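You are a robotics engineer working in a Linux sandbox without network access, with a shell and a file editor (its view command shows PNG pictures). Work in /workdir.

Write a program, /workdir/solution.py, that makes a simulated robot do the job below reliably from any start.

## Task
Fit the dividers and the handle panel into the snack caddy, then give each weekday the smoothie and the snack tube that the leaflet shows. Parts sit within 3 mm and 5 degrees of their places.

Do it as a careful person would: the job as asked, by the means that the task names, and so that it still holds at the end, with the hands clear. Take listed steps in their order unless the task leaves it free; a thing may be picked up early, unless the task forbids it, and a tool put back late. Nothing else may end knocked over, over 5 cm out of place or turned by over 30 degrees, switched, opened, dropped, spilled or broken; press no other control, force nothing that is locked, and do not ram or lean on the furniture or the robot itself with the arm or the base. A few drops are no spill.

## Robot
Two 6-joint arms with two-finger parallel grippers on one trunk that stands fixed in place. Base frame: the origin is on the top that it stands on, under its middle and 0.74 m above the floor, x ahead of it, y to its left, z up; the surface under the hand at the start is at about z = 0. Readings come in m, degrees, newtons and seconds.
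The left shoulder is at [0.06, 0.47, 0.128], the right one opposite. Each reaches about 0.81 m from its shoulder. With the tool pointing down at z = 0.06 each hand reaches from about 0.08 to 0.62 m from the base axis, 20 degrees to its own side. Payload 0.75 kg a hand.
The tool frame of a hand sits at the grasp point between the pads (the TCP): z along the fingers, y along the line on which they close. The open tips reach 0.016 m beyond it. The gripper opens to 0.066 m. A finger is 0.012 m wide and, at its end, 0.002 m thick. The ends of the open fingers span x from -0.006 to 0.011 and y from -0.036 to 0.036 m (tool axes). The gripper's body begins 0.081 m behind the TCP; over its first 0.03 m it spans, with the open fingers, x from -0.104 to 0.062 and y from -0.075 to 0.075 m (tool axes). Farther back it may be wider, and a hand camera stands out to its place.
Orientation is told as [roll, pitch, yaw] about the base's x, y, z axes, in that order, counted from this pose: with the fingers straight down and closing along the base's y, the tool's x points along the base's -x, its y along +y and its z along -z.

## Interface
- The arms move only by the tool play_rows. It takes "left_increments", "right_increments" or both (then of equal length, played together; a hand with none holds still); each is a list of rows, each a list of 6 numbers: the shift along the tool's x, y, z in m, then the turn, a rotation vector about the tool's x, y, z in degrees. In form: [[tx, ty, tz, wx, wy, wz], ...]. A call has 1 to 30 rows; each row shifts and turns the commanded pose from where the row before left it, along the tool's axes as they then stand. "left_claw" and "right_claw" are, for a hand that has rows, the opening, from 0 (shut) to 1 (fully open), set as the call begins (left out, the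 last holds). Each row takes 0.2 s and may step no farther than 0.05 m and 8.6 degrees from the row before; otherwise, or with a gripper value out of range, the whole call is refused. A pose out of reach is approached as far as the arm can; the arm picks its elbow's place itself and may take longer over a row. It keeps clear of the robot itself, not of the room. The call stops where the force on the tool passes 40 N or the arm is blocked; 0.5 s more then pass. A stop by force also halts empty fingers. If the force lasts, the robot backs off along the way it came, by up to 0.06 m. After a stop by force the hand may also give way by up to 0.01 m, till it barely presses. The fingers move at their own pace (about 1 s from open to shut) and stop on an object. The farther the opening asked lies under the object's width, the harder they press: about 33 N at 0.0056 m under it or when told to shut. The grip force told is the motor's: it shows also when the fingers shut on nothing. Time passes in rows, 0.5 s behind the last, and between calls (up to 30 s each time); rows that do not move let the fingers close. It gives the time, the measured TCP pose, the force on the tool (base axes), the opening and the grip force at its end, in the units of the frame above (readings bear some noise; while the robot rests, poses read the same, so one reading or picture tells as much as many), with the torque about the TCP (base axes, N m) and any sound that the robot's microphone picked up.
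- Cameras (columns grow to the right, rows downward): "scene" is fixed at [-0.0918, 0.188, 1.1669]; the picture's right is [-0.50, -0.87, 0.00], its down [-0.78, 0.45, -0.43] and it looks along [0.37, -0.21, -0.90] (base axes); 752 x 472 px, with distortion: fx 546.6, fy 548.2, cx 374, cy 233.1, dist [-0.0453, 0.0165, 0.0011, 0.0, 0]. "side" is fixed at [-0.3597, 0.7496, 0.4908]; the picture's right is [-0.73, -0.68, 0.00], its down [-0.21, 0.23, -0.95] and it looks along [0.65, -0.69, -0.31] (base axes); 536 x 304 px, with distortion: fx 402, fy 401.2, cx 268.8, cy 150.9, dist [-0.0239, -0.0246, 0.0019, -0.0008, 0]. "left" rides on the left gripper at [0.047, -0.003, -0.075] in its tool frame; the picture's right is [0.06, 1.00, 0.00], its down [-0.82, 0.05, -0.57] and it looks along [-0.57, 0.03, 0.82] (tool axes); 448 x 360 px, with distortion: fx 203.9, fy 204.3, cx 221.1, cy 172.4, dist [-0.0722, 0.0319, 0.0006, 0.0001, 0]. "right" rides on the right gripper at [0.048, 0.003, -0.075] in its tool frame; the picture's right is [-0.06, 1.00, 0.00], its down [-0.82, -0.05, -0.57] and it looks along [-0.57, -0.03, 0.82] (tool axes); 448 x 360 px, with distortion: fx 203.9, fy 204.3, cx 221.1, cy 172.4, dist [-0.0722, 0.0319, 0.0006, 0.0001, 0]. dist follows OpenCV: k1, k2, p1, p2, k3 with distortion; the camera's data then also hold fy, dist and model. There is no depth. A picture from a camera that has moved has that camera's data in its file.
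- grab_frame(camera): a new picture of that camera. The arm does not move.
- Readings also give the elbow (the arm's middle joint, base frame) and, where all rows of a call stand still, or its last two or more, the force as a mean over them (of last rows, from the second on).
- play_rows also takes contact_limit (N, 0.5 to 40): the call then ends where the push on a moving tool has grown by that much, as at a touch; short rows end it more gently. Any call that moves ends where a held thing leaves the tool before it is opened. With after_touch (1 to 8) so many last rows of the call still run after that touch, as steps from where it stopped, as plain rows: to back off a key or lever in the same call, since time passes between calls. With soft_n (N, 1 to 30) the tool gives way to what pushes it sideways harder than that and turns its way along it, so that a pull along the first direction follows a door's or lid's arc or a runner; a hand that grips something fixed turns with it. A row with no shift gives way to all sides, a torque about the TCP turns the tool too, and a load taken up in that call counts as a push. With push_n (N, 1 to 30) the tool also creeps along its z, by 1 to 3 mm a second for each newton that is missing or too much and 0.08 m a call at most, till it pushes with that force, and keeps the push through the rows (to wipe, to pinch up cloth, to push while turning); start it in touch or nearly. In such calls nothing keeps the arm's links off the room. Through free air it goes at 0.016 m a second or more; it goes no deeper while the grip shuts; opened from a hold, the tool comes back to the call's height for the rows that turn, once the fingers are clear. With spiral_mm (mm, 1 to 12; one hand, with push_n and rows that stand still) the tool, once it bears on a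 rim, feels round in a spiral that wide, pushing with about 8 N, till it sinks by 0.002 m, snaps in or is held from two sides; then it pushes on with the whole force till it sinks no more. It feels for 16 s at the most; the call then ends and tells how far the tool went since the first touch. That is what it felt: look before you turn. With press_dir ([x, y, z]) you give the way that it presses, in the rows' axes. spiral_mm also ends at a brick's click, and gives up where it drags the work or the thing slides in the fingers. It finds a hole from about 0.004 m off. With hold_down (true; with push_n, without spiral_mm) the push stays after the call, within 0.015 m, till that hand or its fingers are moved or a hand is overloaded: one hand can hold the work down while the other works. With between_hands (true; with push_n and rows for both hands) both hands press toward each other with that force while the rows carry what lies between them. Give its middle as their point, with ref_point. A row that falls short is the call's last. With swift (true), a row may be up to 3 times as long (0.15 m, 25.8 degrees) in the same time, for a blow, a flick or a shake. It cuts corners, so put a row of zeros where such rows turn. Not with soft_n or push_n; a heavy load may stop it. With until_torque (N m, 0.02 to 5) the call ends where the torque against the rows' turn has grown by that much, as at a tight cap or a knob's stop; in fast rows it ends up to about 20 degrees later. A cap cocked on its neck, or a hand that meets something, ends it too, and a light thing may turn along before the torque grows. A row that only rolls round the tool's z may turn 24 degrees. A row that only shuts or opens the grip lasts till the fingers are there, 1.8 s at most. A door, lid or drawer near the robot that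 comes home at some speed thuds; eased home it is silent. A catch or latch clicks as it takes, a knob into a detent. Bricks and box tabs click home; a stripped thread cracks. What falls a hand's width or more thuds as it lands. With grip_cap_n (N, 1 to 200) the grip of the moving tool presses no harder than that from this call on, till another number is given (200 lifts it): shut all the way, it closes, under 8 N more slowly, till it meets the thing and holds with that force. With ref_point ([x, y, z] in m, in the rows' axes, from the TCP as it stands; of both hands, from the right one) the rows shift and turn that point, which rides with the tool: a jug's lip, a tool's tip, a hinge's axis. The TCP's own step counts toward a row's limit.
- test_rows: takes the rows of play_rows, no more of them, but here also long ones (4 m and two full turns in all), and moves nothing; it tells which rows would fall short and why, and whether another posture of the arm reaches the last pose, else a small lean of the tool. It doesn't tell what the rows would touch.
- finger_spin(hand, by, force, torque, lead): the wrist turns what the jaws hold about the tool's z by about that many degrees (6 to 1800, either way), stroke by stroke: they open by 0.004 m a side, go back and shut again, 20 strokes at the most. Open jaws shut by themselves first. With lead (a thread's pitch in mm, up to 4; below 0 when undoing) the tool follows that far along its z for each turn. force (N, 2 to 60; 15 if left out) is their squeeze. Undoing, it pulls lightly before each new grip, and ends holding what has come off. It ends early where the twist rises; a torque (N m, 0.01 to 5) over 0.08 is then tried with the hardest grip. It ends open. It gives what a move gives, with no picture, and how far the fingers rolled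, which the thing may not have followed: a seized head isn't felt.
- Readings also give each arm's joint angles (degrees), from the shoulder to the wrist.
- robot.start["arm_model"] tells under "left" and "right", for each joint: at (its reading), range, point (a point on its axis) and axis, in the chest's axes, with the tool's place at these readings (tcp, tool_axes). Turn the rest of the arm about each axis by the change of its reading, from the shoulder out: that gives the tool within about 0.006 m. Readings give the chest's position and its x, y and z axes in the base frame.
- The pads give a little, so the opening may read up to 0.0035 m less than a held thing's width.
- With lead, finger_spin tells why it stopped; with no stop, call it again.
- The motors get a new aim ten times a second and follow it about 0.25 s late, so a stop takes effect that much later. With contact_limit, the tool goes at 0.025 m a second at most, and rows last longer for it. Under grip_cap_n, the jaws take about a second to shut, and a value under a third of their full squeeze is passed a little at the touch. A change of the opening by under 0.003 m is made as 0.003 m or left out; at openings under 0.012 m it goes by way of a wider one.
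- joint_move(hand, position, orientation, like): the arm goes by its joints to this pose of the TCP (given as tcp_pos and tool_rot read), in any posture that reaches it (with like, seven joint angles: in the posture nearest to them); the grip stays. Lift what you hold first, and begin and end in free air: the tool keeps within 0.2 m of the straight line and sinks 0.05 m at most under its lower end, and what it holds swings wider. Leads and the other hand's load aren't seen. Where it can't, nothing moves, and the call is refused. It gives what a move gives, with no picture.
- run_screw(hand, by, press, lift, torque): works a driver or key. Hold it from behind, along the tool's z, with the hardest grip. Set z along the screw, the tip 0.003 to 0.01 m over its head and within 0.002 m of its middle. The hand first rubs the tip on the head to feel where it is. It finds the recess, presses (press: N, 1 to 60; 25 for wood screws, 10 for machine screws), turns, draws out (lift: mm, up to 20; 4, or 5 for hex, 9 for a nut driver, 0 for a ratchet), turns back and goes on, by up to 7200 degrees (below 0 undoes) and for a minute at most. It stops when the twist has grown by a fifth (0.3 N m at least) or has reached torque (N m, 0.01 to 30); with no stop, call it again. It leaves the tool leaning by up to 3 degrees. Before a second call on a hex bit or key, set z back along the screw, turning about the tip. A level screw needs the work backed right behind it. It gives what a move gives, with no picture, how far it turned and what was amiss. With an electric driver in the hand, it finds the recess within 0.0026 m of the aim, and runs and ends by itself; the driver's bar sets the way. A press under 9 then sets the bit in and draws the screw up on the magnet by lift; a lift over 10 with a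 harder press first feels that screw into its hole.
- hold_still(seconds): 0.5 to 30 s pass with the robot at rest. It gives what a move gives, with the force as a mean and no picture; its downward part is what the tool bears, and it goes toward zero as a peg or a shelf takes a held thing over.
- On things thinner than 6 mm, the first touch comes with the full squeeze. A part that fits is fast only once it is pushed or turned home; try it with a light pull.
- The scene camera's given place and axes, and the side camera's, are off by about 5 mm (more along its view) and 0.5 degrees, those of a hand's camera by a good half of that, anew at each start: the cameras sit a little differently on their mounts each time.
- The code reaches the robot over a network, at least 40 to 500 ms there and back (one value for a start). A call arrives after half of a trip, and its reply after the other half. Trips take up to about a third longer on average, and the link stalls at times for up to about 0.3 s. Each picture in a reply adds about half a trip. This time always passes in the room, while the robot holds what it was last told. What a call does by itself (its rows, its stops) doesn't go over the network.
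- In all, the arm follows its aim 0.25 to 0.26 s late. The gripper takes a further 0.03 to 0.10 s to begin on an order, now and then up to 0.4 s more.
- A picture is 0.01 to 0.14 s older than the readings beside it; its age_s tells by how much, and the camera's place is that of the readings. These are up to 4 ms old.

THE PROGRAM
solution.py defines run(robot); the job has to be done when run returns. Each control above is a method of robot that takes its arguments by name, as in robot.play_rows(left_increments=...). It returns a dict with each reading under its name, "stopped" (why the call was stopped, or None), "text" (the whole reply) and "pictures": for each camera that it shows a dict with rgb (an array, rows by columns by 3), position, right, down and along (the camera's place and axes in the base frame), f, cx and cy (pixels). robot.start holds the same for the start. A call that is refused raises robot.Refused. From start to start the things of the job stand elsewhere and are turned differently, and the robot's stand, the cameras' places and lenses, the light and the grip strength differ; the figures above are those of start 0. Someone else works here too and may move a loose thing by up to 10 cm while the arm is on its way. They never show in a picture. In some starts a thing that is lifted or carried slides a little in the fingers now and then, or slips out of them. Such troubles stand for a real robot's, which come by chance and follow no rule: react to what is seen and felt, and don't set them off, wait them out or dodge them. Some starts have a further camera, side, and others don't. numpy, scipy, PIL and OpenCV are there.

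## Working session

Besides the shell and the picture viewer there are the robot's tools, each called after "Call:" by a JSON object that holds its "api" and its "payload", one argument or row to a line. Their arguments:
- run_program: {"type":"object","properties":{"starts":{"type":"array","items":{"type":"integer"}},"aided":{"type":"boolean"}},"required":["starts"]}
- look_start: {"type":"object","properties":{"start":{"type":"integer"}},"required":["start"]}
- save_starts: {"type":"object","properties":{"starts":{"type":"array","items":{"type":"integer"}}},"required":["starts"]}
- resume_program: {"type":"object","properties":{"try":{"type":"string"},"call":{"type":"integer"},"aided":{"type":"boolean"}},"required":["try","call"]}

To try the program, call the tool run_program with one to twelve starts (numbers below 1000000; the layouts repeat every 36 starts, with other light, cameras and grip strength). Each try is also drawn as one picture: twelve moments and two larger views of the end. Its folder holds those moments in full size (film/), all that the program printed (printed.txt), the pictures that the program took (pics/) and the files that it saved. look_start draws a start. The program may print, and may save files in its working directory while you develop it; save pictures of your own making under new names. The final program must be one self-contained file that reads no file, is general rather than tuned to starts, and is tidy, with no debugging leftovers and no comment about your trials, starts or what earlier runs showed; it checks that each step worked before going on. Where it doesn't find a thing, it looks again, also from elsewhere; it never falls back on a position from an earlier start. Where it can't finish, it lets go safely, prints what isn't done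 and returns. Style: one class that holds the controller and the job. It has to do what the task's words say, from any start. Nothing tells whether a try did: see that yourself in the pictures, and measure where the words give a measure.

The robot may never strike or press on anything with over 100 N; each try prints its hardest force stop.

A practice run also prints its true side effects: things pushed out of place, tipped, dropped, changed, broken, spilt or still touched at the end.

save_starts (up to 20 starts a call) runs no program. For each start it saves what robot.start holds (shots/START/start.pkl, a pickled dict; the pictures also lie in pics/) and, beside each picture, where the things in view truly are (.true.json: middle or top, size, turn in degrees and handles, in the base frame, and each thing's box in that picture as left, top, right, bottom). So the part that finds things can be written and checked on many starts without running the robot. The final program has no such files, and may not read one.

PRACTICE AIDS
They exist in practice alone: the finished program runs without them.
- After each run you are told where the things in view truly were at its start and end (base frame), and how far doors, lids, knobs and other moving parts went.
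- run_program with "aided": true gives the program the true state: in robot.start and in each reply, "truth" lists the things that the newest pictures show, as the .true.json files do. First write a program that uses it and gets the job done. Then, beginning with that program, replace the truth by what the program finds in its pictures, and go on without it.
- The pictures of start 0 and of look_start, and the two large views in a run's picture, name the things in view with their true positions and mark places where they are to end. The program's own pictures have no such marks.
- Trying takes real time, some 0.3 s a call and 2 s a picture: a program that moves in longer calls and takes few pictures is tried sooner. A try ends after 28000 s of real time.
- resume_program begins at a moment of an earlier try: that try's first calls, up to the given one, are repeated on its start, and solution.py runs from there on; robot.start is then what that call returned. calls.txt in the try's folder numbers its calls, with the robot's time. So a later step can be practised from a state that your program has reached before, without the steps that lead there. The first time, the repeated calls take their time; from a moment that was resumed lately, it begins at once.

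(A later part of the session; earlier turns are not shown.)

```bash
cd /workdir && cat src/70_filling.py
```

```text
    # ------------------------------------------------------------ planning the items' moves

    def hand_gap(self, hand, T, opening, obstacles):
        return min(gripper_gap(T, opening, obstacles), foot_gap(self.arms[hand].chain, T, opening) - 0.004)

    def stand(self, item, T, least_gap, role):
        """A pose in which an item may rest, as the "start", a "stop" or the "cell" of its way, with the best hold there
        for each hand and lean. With a least gap below zero, the fingers may wedge loose items aside."""
        lying, cell, holds = abs(tilt(T) - 90) < 1, role == "cell", {}
        obstacles = self.obstacles(item)
        firm = self.obstacles(item, "leaflet", *(other for other in self.items if other.on == "base"))
        obstacles.points = obstacles.points[np.linalg.norm(obstacles.points[:, :2] - T[:2, 3], axis=1) < 0.3]
        grips = [grip for grip in item_grips(item.size, tilt(T), least_gap < 0)
                 if not cell or abs(grip.lean) in TOP_LEANS]
        for grip, (hand, arm) in product(grips, self.arms.items()):
            tool, failures = T @ grip.spin @ grip.T, item.failed.count((role, hand, grip.key))
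            q, above = (solve(arm.chain, raised(tool, height)) for height in (0, DEPTH + 0.01 if cell else 0.03))
            if failures > 1 or joint_room(arm.chain, q) < 4 or joint_room(arm.chain, above) < 3:
                continue
            for opening in grip.width + np.array([0.005] if cell else [0.017, 0.009]):
                gap = self.hand_gap(hand, tool, opening, obstacles)
                if gap > 0.005:
                    break
            if gap < least_gap - 0.002 * cell or (gap < 0 and gripper_gap(tool, opening, firm) < 0):
                continue
            if role == "start" and gripper_gap(tool, grip.width, firm) < 0:
                continue
            blind = cell and grip.lean < -15
            worth = (min(gap * 1000, 10) + 200 * (opening - grip.width) + 0.15 * min(joint_room(arm.chain, q), 20)
                     - 0.04 * (180 - tilt(tool)) - 8 * abs(tool[2, 1]) * lying - 0.005 * abs(q[5]) - 0.02 * abs(q[3])
                     - 400 * abs(grip.offset) - 5 * blind - 6 * failures)
            if (hand, grip.lean) not in holds or worth > holds[hand, grip.lean].worth:
                holds[hand, grip.lean] = Record(hand=hand, grip=grip, opening=opening, worth=worth, gap=gap)
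        return Record(T=T, role=role, holds=holds)

    def cell_pose(self, item):
        return self.frame("caddy") @ pose((*item.cell, FLOOR + 0.001))

    def cell_is_free(self, item):
        """Whether no stray item stands in an item's cell or lies over it."""
        cores = np.vstack([(0, 0, 0)] + [apply(inv(self.cell_pose(item)) @ self.place(other), core_points(other.size))
                                         for other in self.things(item) if other.on == "base"])
        return not ((np.linalg.norm(cores[:, :2], axis=1) < 0.038) & (cores[:, 2] > 0.04)).any()

    def spare_poses(self, item):
        """Free and even places where an item can be put down on its way: before the right arm and between the arms."""
        grid = np.array([(x, y, 0) for x in np.arange(0.05, 0.55, 0.01) for y in np.arange(-0.5, 0.5, 0.01)])
        room = np.minimum(self.free_room(grid), abs(self.outside("board", *BOARD, grid)) + 0.008)
        for other in self.things(item):
            for point in apply(self.place(other), core_points(other.size)):
                room = np.minimum(room, np.linalg.norm(grid[:, :2] - point[:2], axis=1) - 0.025)
        poses, shoulder = [], self.arms["right"].chain.shoulder
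        for middle, lying in product((shoulder + (0.27, 0.15, 0), (0.15, 0, 0)), (False, True)):
            free, spots = grid[room > (0.065 if lying else 0.045)], []
            for spot in free[np.argsort(np.linalg.norm(free - middle, axis=1))]:
                if len(spots) < (3 if lying else 5) and all(np.linalg.norm(spot - other) > 0.06 for other in spots):
                    spots.append(spot)
            for spot in spots:
                height = self.ground(spot[None])[0] + resting_height(item.size, lying)
                poses += [item_pose(item.size, np.r_[spot[:2], height, heading, 90 * lying])
                          for heading in (range(0, 360, 45) if lying else (0,))]
        return poses

    def next_move(self, item, most, least_gap):
        """The first of the fewest moves, up to most, that bring an item into its cell.
        A move is the hold to pick it up with, the hold to put it down with, and the goal."""
        def moves(start, goal):
            return [(hold, goal.holds[key], goal) for key, hold in start.holds.items() if key in goal.holds]

        def merit(move):
            worths = [hold.worth for hold in move[:2]]
            return min(worths) + 0.3 * sum(worths)

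        if not self.cell_is_free(item):
            return None
        if item.on in HANDS:
            here = Record(holds={(item.on, item.hold.grip.lean): item.hold})
        else:
            here = self.stand(item, level_pose(item.size, self.place(item)), least_gap, "start")
        goals, spare = [self.stand(item, self.cell_pose(item), least_gap, "cell")], None
        for count in range(1, most + 1):
            found = [move for goal in goals for move in moves(here, goal)]
            if found:
                return max(found, key=merit)
            if count < most and here.holds:
                spare = spare or [self.stand(item, T, 0.003, "stop") for T in self.spare_poses(item)]
                goals = [stand for stand in spare if any(moves(stand, goal) for goal in goals)]
        return None

    def choose_move(self):
        """The item to go on with, and its move; easy ones come first, as they make room for the others."""
        loose = [item for item in self.items if item.on in HANDS] or [item for item in self.items if item.on == "base"]
        for failures, (most, least_gap) in product(sorted({len(item.failed) for item in loose}), STRICTNESS):
            peers = [item for item in loose if len(item.failed) == failures]
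            for item in sorted(peers, key=lambda item: not item.moved):
                move = self.next_move(item, 4 if item.moved else most, least_gap)
                if move:
                    return item, move
        return None, None

    # ------------------------------------------------------------ filling

    def fill(self):
        self.look_around()
        for _ in range(5 * len(self.items)):
            if all(item.on == "caddy" for item in self.items):
                return
            (item, move), holder = self.choose_move(), next(filter(self.held, HANDS), None)
            if item:
                if holder or self.pick_item(item, move[0]):
                    self.put_item(item, *move[1:])
            elif holder:
                self.put_back(holder)
            elif not any(self.survey(camera) and self.choose_move()[0] for camera in self.views()):
                for item in self.items:
                    item.stray = item.on != "caddy"
                raise RuntimeError("the items that are left are out of sight or out of reach")
        raise RuntimeError("the items do not stay where they are put")

    def look_around(self):
        """Surveys the table; for items that have gone astray also the caddy, and whatever else it takes."""
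        self.survey(next(self.views()))
        if any(item.stray for item in self.items):
            for count, camera in enumerate(self.search_views()):
                self.survey(camera)
                if count and all(item.on or not item.stray for item in self.items):
                    break

    def search_views(self):
        for hand in [hand for hand in ("right", "left") if not self.held(hand)]:
            for elevation, side in ((65, 90), (70, 0)):
                yield from islice(self.caddy_views(hand, elevation, side), 1)
            self.park(hand)
        yield from self.views()

    def spot(self, item, camera):
        """Whether a picture shows the item: by its colour, or else by its outline where it was noted."""
        if any(other is item for other in self.survey(camera)):
            return True
        self.attend(item, (0.005, 0.005, 0.004, 0.3, 0.3, 0.01))
        alone = all(apart(self.place(item), self.place(other)) > 0.03 for other in self.things(item))
        return alone and self.look_at_focus(camera, 0.68)

    def pick_item(self, item, hold):
        """Picks an item up; False if a closer look calls for another plan. A hold counts as failed till it works."""
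        hand = hold.hand
        self.park(OTHER[hand])
        before = level_pose(item.size, self.place(item))
        item.failed.append(("start", hand, hold.grip.key))
        self.travel(hand, raised(before @ hold.grip.spin @ hold.grip.T, 0.06), hold.opening)
        camera = self.snap(hand)
        if not self.spot(item, camera):
            self.lose(item)
            item.missed.append(before)
            raise RuntimeError(f"a {item.name} is not where it was")
        item.failed.pop()
        T = level_pose(item.size, self.place(item))
        least_gap = min(hold.gap - 0.003, -0.001 if hold.grip.offset else 0.001)
        better = self.stand(item, T, least_gap, "start").holds.get((hand, hold.grip.lean))
        if item.on == "caddy" or apart(T, before) > 0.025 or not better:
            return False
        tool = T @ hold.grip.spin @ hold.grip.T
        gap = self.hand_gap(hand, tool, hold.opening, self.obstacles(item))
        item.hold = hold = hold if gap > min(better.gap, 0.006) - 0.001 else better
        item.failed.append(("start", hand, hold.grip.key))
        spread = (0.004, 0.004, 0.004, 3 if tilt(T) > 1 or item.stray else 0.3, 3 if item.stray else 0.3, 0.01)
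        self.attend(item, spread, T=T)
        self.look_at_focus(camera)
        if hold is better:
            self.travel(hand, raised(self.place(item) @ hold.grip.spin @ hold.grip.T, 0.04), hold.opening)
        else:
            self.move(hand, raised(self.place(item) @ hold.grip.spin @ hold.grip.T, 0.03))
        camera = self.snap(hand)
        if not self.look_at_focus(camera):
            self.doubt("focus", np.multiply(spread, 1.5))
            if not self.look_at_focus(camera, 0.65):
                raise RuntimeError(f"a {item.name} is not where it was")
        self.attend(item, np.zeros(6), T=level_pose(item.size, self.place(item)) @ hold.grip.spin)
        tool = self.place(item) @ hold.grip.T
        self.settle(hand, raised(tool, 0.024), 0.0015)
        self.move(hand, tool, 0.008)
        self.settle(hand, tool, 0.0012)
        self.grasp(hand, hold.grip.T, hold.grip.width, GENTLE)
        item.moved = True
        item.failed.pop()
        return True

    def put_item(self, item, hold, goal):
        item.failed.append((goal.role, hold.hand, hold.grip.key))
        if goal.role == "stop":
            self.set_down(hold.hand, "base", goal.T @ hold.grip.spin, hold.opening)
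            item.failed = [entry for entry in item.failed if entry[0] == "cell"]
        elif self.insert_item(item, hold.hand, hold.grip.spin):
            self.release(hold.hand, "caddy", pose((*item.cell, FLOOR)), hold.opening)
            self.confirm(item, [hold.hand], (0.002, 0.002, 0.003, 2, 2, 0.01), 0.012)
        else:
            self.put_back(hold.hand)

    def over_cell(self, item, spin, height, aside=0.0):
        """The tool pose that puts a held item that high over its cell, and that far aside, away from the handle."""
        return self.over(item.on, self.cell_pose(item) @ pose((0, aside * np.sign(item.cell[1]), 0)) @ spin, height)

    def way_past_handle(self, item, spin):
        """The joints by which a held item comes down to just over the caddy's rim; None if the arm cannot do that."""
        for aside in (0.006, 0.003, 0):
            end = self.over_cell(item, spin, DEPTH + 0.011, aside)
            if reach(self.arms[item.on].chain, end, -2) is not None:
                return self.way_down(item.on, end, PANEL.height - DEPTH)
        return None

    def insert_item(self, item, hand, spin):
        """Lowers the held item into its cell; False if it is askew in the fingers or does not go in."""
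        if self.focus is not item:
            self.attend(item, np.zeros(6))
        way = self.way_past_handle(item, spin)
        if way:
            self.travel(hand, forward(self.arms[hand].chain, way[0]))
            way = self.watch([hand], 4) and self.way_past_handle(item, spin)
        if not way:
            return False
        self.follow(hand, way)
        for _ in range(3):
            for height in (0.007, 0.006):
                self.watch([hand], 1)
                self.settle(hand, self.over_cell(item, spin, DEPTH + height), 0.0012)
            over = self.frame(hand)
            self.move(hand, self.over_cell(item, spin, DEPTH - 0.014), 0.004, free=False)
            if self.watch([hand], 1) and self.place(item)[2, 3] < RIM - 0.007:
                self.move(hand, self.over_cell(item, spin, 0.008), 0.008, free=False)
                self.move(hand, self.over_cell(item, spin, 0.0), 0.004, free=False)
                return True
            self.move(hand, raised(over, 0.008), free=False)
            self.loosen((0.002, 0.0001, 0.004, 0.1, 4, 0.1))
        return False
```

```bash
cd /workdir && cat src/60_parts.py
```

```text
    # ------------------------------------------------------------ moving the caddy

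    def bring_caddy(self, suits):
        """Slides the caddy, if need be, to the place nearest to its own that suits(place, with a margin or not)."""
        shifts = np.array([(x, y, yaw) for x in np.arange(-10, 6) * 0.015 for y in np.arange(-4, 11) * 0.015
                           for yaw in np.arange(-9, 10) * 10.0])
        for _ in range(3):
            places = self.home + shifts[np.argsort(shifted(0, shifts))]
            if suits(self.x[SLOT["caddy"]], False):
                return
            points = np.vstack([self.obstacles("caddy", *self.contents()).points] + [
                apply(self.frame(name), edge_points(FIXTURES[name])) for name in self.found & {"rack", "board"}])
            points = points[points[:, 2] < RIM]
            suited = (place for place in places if self.way_is_free(place, points) and suits(place, True))
            if not any(self.slide_caddy(place) for place in suited):
                break
        raise RuntimeError("the caddy cannot be brought to a suitable place")

    def contents(self):
        return [thing for thing in self.things() if thing.on == "caddy"]

    def way_is_free(self, goal, points):
        gaps = [(abs(apply(inv(flat_pose(*place)), points)[:, :2]) - (LENGTH, WIDTH)).max(1).min()
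                for place in np.linspace(self.x[SLOT["caddy"]], goal, 7)]
        return min(gaps[1:]) > min(gaps[0] - 0.002, 0.008)

    def slide_caddy(self, goal):
        """Pinches a wall and slides the caddy to the goal (x, y, yaw); False if no hand can."""
        stations = [flat_pose(*place) for place in np.linspace(self.x[SLOT["caddy"]], goal, 7)]
        inside, outside = self.obstacles("caddy"), self.obstacles("caddy", *self.contents())
        for grip in wall_grips():
            for hand, arm in self.arms.items():
                way = [reach(arm.chain, T @ grip, 5) for T in (raised(stations[0], 0.05), *stations)]
                if (not self.held(hand) and all(q is not None for q in way) and abs(np.diff(way, axis=0)).max() < 60
                        and gripper_gap(stations[0] @ grip, 0.028, inside) > 0.003
                        and all(gripper_gap(T @ grip, 0.028, outside) > 0.005 for T in stations)):
                    self.drag(hand, grip, goal)
                    return True
        return False

    def drag(self, hand, grip, goal):
        self.park(OTHER[hand])
        for camera in islice(self.caddy_views(hand, 55), 1):
            self.check("caddy", camera)
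        self.travel(hand, raised(self.frame("caddy") @ grip, 0.05), 0.028)
        self.check("caddy", self.snap(hand))
        self.settle(hand, raised(self.frame("caddy") @ grip, 0.035), 0.0015)
        self.move(hand, self.frame("caddy") @ grip)
        if self.grip(hand, 0) < WALL - 0.002:
            raise RuntimeError("the fingers have missed the caddy's wall")
        start = self.x[SLOT["caddy"]]
        count = int(np.linalg.norm((goal - start) / (0.008, 0.008, 3))) + 2
        try:
            self.trace(hand, [flat_pose(*place) @ grip for place in np.linspace(start, goal, count)[1:]])
        finally:
            T = self.frame(hand) @ inv(grip)
            self.doubt("caddy", (0.005, 0.005, 4), (*T[:2, 3], goal[2] + wrap(bearing(T[:, 0]) - goal[2])))
        self.grip(hand, 0.028)
        self.move(hand, raised(self.frame(hand), 0.05))
        self.check("caddy", self.snap(hand))
        self.park(hand)

    # ------------------------------------------------------------ dividers and panel

    def assemble(self):
        for part in self.parts:
            if part.on in ("base", None):
                self.fetch_fallen(part)
            if part.on == "caddy":
                continue
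            self.bring_caddy(self.suits_assembly)
            hand, grip, seat = self.seat_plan(part, self.free_seats(part)[0], self.frame("caddy"), 3)
            if part.on == "rack":
                self.pick_plate(part, hand, grip)
            self.post_observer(OTHER[hand], self.frame("caddy") @ seat, grip)
            self.seat_plate(part, hand, seat)

    def free_seats(self, part):
        """The seats that are left for a part, those far from the right hand's camera first."""
        if part.size is PANEL:
            return SEATS[4:]
        taken, shoulder = [other.T[0, 3] for other in self.contents()], self.arms["right"].chain.shoulder
        seats = [seat for seat in SEATS[:4] if all(abs(seat[0, 3] - x) > 0.01 for x in taken)]
        return sorted(seats, key=lambda seat: -np.linalg.norm((self.frame("caddy") @ seat)[:3, 3] - shoulder))

    def pick_poses(self, part, hand, grip):
        """Of the two poses that stand for a plate, as its faces are alike, those in which a hand reaches that grip."""
        turns = (self.place(part), self.place(part) @ flat_pose(0, 0, 180))
        return [T for T in turns if reach(self.arms[hand].chain, T @ grip) is not None]

    def plate_holds(self, part):
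        """The hands and grips by which a part is held or may be taken."""
        if part.on in HANDS:
            return [(part.on, part.taken.grip)]
        if part.on == "rack":
            return [("left", grip) for grip in plate_grips(part.size)]
        obstacles = self.obstacles(part)
        return [(hand, grip) for hand, grip in product(HANDS, plate_grips(part.size) + bar_grips())
                if any(gripper_gap(T @ grip, 0.025, obstacles) > -0.001 for T in self.pick_poses(part, hand, grip))]

    def seat_plan(self, part, seat, caddy, room):
        """The best hand and grip for a seat, and the seat turned to suit them; None if no arm has that much room."""
        plans = []
        for (hand, grip), turned in product(self.plate_holds(part), (seat, seat @ flat_pose(0, 0, 180))):
            chain, tool = self.arms[hand].chain, caddy @ turned @ grip
            least = min(joint_room(chain, solve(chain, raised(tool, height))) for height in (0, RIM + 0.01))
            if least > room:
                plans.append((min(least, 25) - 0.5 * (180 - tilt(grip)) + 20 * (hand == "left"), hand, grip, turned))
        return max(plans, key=lambda plan: plan[0])[1:] if plans else None

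    def suits_assembly(self, place, margin):
        """Whether the seats that are left are within reach, with room for the gripper."""
        caddy, tools = flat_pose(*place), []
        for part in [part for part in self.parts if part.on != "caddy"][:1] + self.parts[4:]:
            for seat in self.free_seats(part):
                plan = self.seat_plan(part, seat, caddy, 14 if margin else 4)
                if not plan:
                    return False
                tools.append(caddy @ plan[2] @ plan[1])
        obstacles = self.obstacles("caddy", *self.parts)
        return all(gripper_gap(T, 0.02, obstacles) > (0.008 if margin else 0.002) for T in tools)

    def post_observer(self, hand, seat, grip):
        """Puts a hand's camera where it sees the face of a plate in that seat, away from the hand with that grip."""
        def drawback(azimuth):
            behind_other = max(0, np.cos(np.radians(azimuth - normal)) * grip[1, 2])
            return abs(abs(wrap(azimuth - normal, 180)) - 35) + 0.3 * abs(azimuth - ahead) + 100 * behind_other

        target, normal = seat[:3, 3] + (0, 0, 0.06), bearing(seat[:, 1])
        ahead = bearing(target - self.arms[hand].chain.shoulder)
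        azimuths = sorted(ahead + np.arange(-60, 61, 10), key=drawback)
        for elevation in (38, 50):
            for camera in self.lookouts(hand, target, azimuths, elevation, 0.3):
                return self.check("caddy", camera)
        raise RuntimeError("there is no room to watch the caddy")

    def pick_plate(self, part, hand, grip):
        def poised(gap):
            tool = self.place(part) @ grip
            return raised(tool, gap) if part.on == "rack" else tool @ pose((0, 0, -gap))

        def look():
            if part.on == "rack":
                self.check("rack", self.snap(hand))
            elif not self.look_at_focus(self.snap(hand)):
                raise RuntimeError(f"the {part.name} is not where it was")

        obstacles, turns = self.obstacles(part), self.pick_poses(part, hand, grip)
        if not turns:
            raise RuntimeError(f"a {part.name} is out of reach")
        best = max(turns, key=lambda T: gripper_gap(T @ grip, 0.025, obstacles))
        self.attend(part, np.multiply(PANEL_SPREAD, 0.6 * (part.on != "rack")), T=inv(self.frame(part.on)) @ best)
        self.travel(hand, poised(0.05), 0.025)
        look()
        self.settle(hand, poised(0.03), 0.002)
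        look()
        self.move(hand, poised(0))
        self.settle(hand, poised(0), 0.0012)
        self.grasp(hand, grip, part.size.thickness if abs(grip[1, 1]) > 0.5 else BAR)

    def fetch_fallen(self, part):
        """Takes the panel up again after it has slipped out, unless it has dropped into its seat."""
        sightings = (self.spot_panel(part, camera) and self.inspect_panel(part) for camera in self.views())
        if part.size is not PANEL or not any(sightings):
            raise RuntimeError(f"a {part.name} is lost")
        seat = self.frame("caddy") @ SEATS[4]
        if apart(self.place(part), seat) > 0.005:
            plan = self.seat_plan(part, SEATS[4], self.frame("caddy"), -99)
            if not plan:
                raise RuntimeError("the panel has fallen out of reach")
            self.pick_plate(part, *plan[:2])
            self.park(part.on)
        else:
            self.attend(part, np.zeros(6), "caddy", SEATS[4])
            self.confirm(part, HANDS[:1], SEATED, 0.003)

    def spot_panel(self, part, camera):
        """Searches a picture for the panel, standing where it belongs or toppled anywhere; notes its pose."""
        pixels = np.dstack(np.meshgrid(*map(np.arange, camera.size))).reshape(-1, 2)
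        table = self.outside("table", *TABLE, on_level(camera, pixels, 0.02)).reshape(camera.rgb.shape[:2]) < 0
        shown = table & (depth_map(camera, self.cover(camera, "caddy", *self.parts)) > 2)
        dark = np.float32(shown * np.clip(5 * (self.white[camera.name][0] - camera.channels[..., 0] - 0.75), 0, 1))
        poses = [self.frame("rack") @ RACK_PLACES[4]]
        poses += [raised(self.frame("caddy") @ SEATS[4], lift) for lift in (0, 0.02, 0.04)]
        poses += fall_guesses(camera, dark, True) + fall_guesses(camera, dark, False)
        cover = self.cover(camera, part)
        fit = max((fit_panel(camera, T, cover) for T in poses), key=lambda fit: fit.merit * fit.score)
        if fit.score < SURE_SCORE or fit.support < 35:
            return False
        self.attend(part, PANEL_SPREAD, "base", fit.T)
        return True

    def inspect_panel(self, part):
        """Whether the nearer hand's camera also sees the fallen panel."""
        target = apply(self.place(part), PANEL_MIDDLE[:3, 3])
        ways = {hand: target - arm.chain.shoulder for hand, arm in self.arms.items()}
        hand = min(HANDS, key=lambda hand: np.linalg.norm(ways[hand]) - 0.1 * (hand == "left"))
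        azimuths = bearing(ways[hand]) + np.array([0, 30, -30])
        self.park(OTHER[hand])
        seen = any(self.spot_panel(part, camera) for camera in self.lookouts(hand, target, azimuths, 60, 0.27))
        self.park(hand)
        return seen

    def watch(self, hands, turn=3.0):
        """Looks at the caddy and at the held thing, which may have turned by about so much; True if that is seen."""
        self.loosen((0.002, 0.0001, 0.002, 0.1, turn, 0.1))
        cameras = [self.snap(hand) for hand in hands]
        self.check("caddy", *cameras)
        return any([self.look_at_focus(camera) for camera in cameras])

    def heights(self, part, seat):
        """How high the two lower corners of a plate are over its seat."""
        corners = [(side * part.size.length, 0, 0) for side in (-1, 1)]
        return apply(inv(self.frame("caddy") @ seat) @ self.place(part), corners)[:, 2]

    def lower_plate(self, part, seat, start, end, rounds, sway):
        """Lowers the held plate over its seat while it circles and twists a little, so that it does not bind."""
        poses = []
        for share in np.linspace(0, 1, 8 * rounds + 1)[1:]:
            angle, size = 2 * np.pi * rounds * share, sway * min(1, 4 * (1 - share))
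            yaw = np.degrees(size * np.sin(1.5 * angle) / part.size.length)
            wobble = flat_pose(size * np.cos(angle), size * np.sin(angle), yaw)
            poses.append(self.over(part.on, self.frame("caddy") @ seat @ wobble, start + share * (end - start)))
        self.trace(part.on, poses)

    def seat_plate(self, part, hand, seat):
        hands = (OTHER[hand], hand)
        if self.focus is not part:
            self.attend(part, np.zeros(6))
        self.travel(hand, self.over(hand, self.frame("caddy") @ seat, DEPTH + 0.014))
        for sway in (0.001, 0.0018, 0.0024, 0.003, 0.0024):
            for height in (0.005, 0.004):
                self.watch(hands)
                self.settle(hand, self.over(hand, self.frame("caddy") @ seat, DEPTH + height))
            self.lower_plate(part, seat, DEPTH + 0.001, DEPTH - 0.009, 2, sway)
            if self.watch(hands[:1]) and self.heights(part, seat).max() < DEPTH - 0.0045:
                break
            self.move(hand, raised(self.frame(hand), 0.014), free=False)
        else:
            raise RuntimeError(f"a {part.name} does not enter its grooves")
        self.move(hand, self.over(hand, self.frame("caddy") @ seat, -0.002), 0.004, free=False)
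        for _ in range(3):
            self.watch(hands)
            if self.heights(part, seat).max() < 0.0025:
                break
            self.lower_plate(part, seat, self.heights(part, seat).mean(), -0.004, 2, 0.0012)
        else:
            raise RuntimeError(f"a {part.name} does not go down in its grooves")
        self.release(hand, "caddy", seat, 0.03)
        self.confirm(part, hands, SEATED, 0.003)

    def confirm(self, thing, hands, spread, tolerance):
        """Makes sure that a thing that has been let go sits where it belongs in the caddy."""
        T = thing.T
        for cameras in chained([[self.snap(hand) for hand in hands]], zip(islice(self.caddy_views(hands[0], 62), 3))):
            try:
                self.check("caddy", *cameras)
            except RuntimeError:
                self.seek("caddy")
                continue
            self.attend(thing, spread)
            seen = any([self.look_at_focus(camera, 0.5) for camera in cameras])
            height = self.place(thing)[2, 3] - T[2, 3]
            self.attend(thing, np.zeros(6), T=T)
            if seen and height < tolerance:
                return
        self.lose(thing)
        raise RuntimeError(f"a {thing.name} does not sit in its place")
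```

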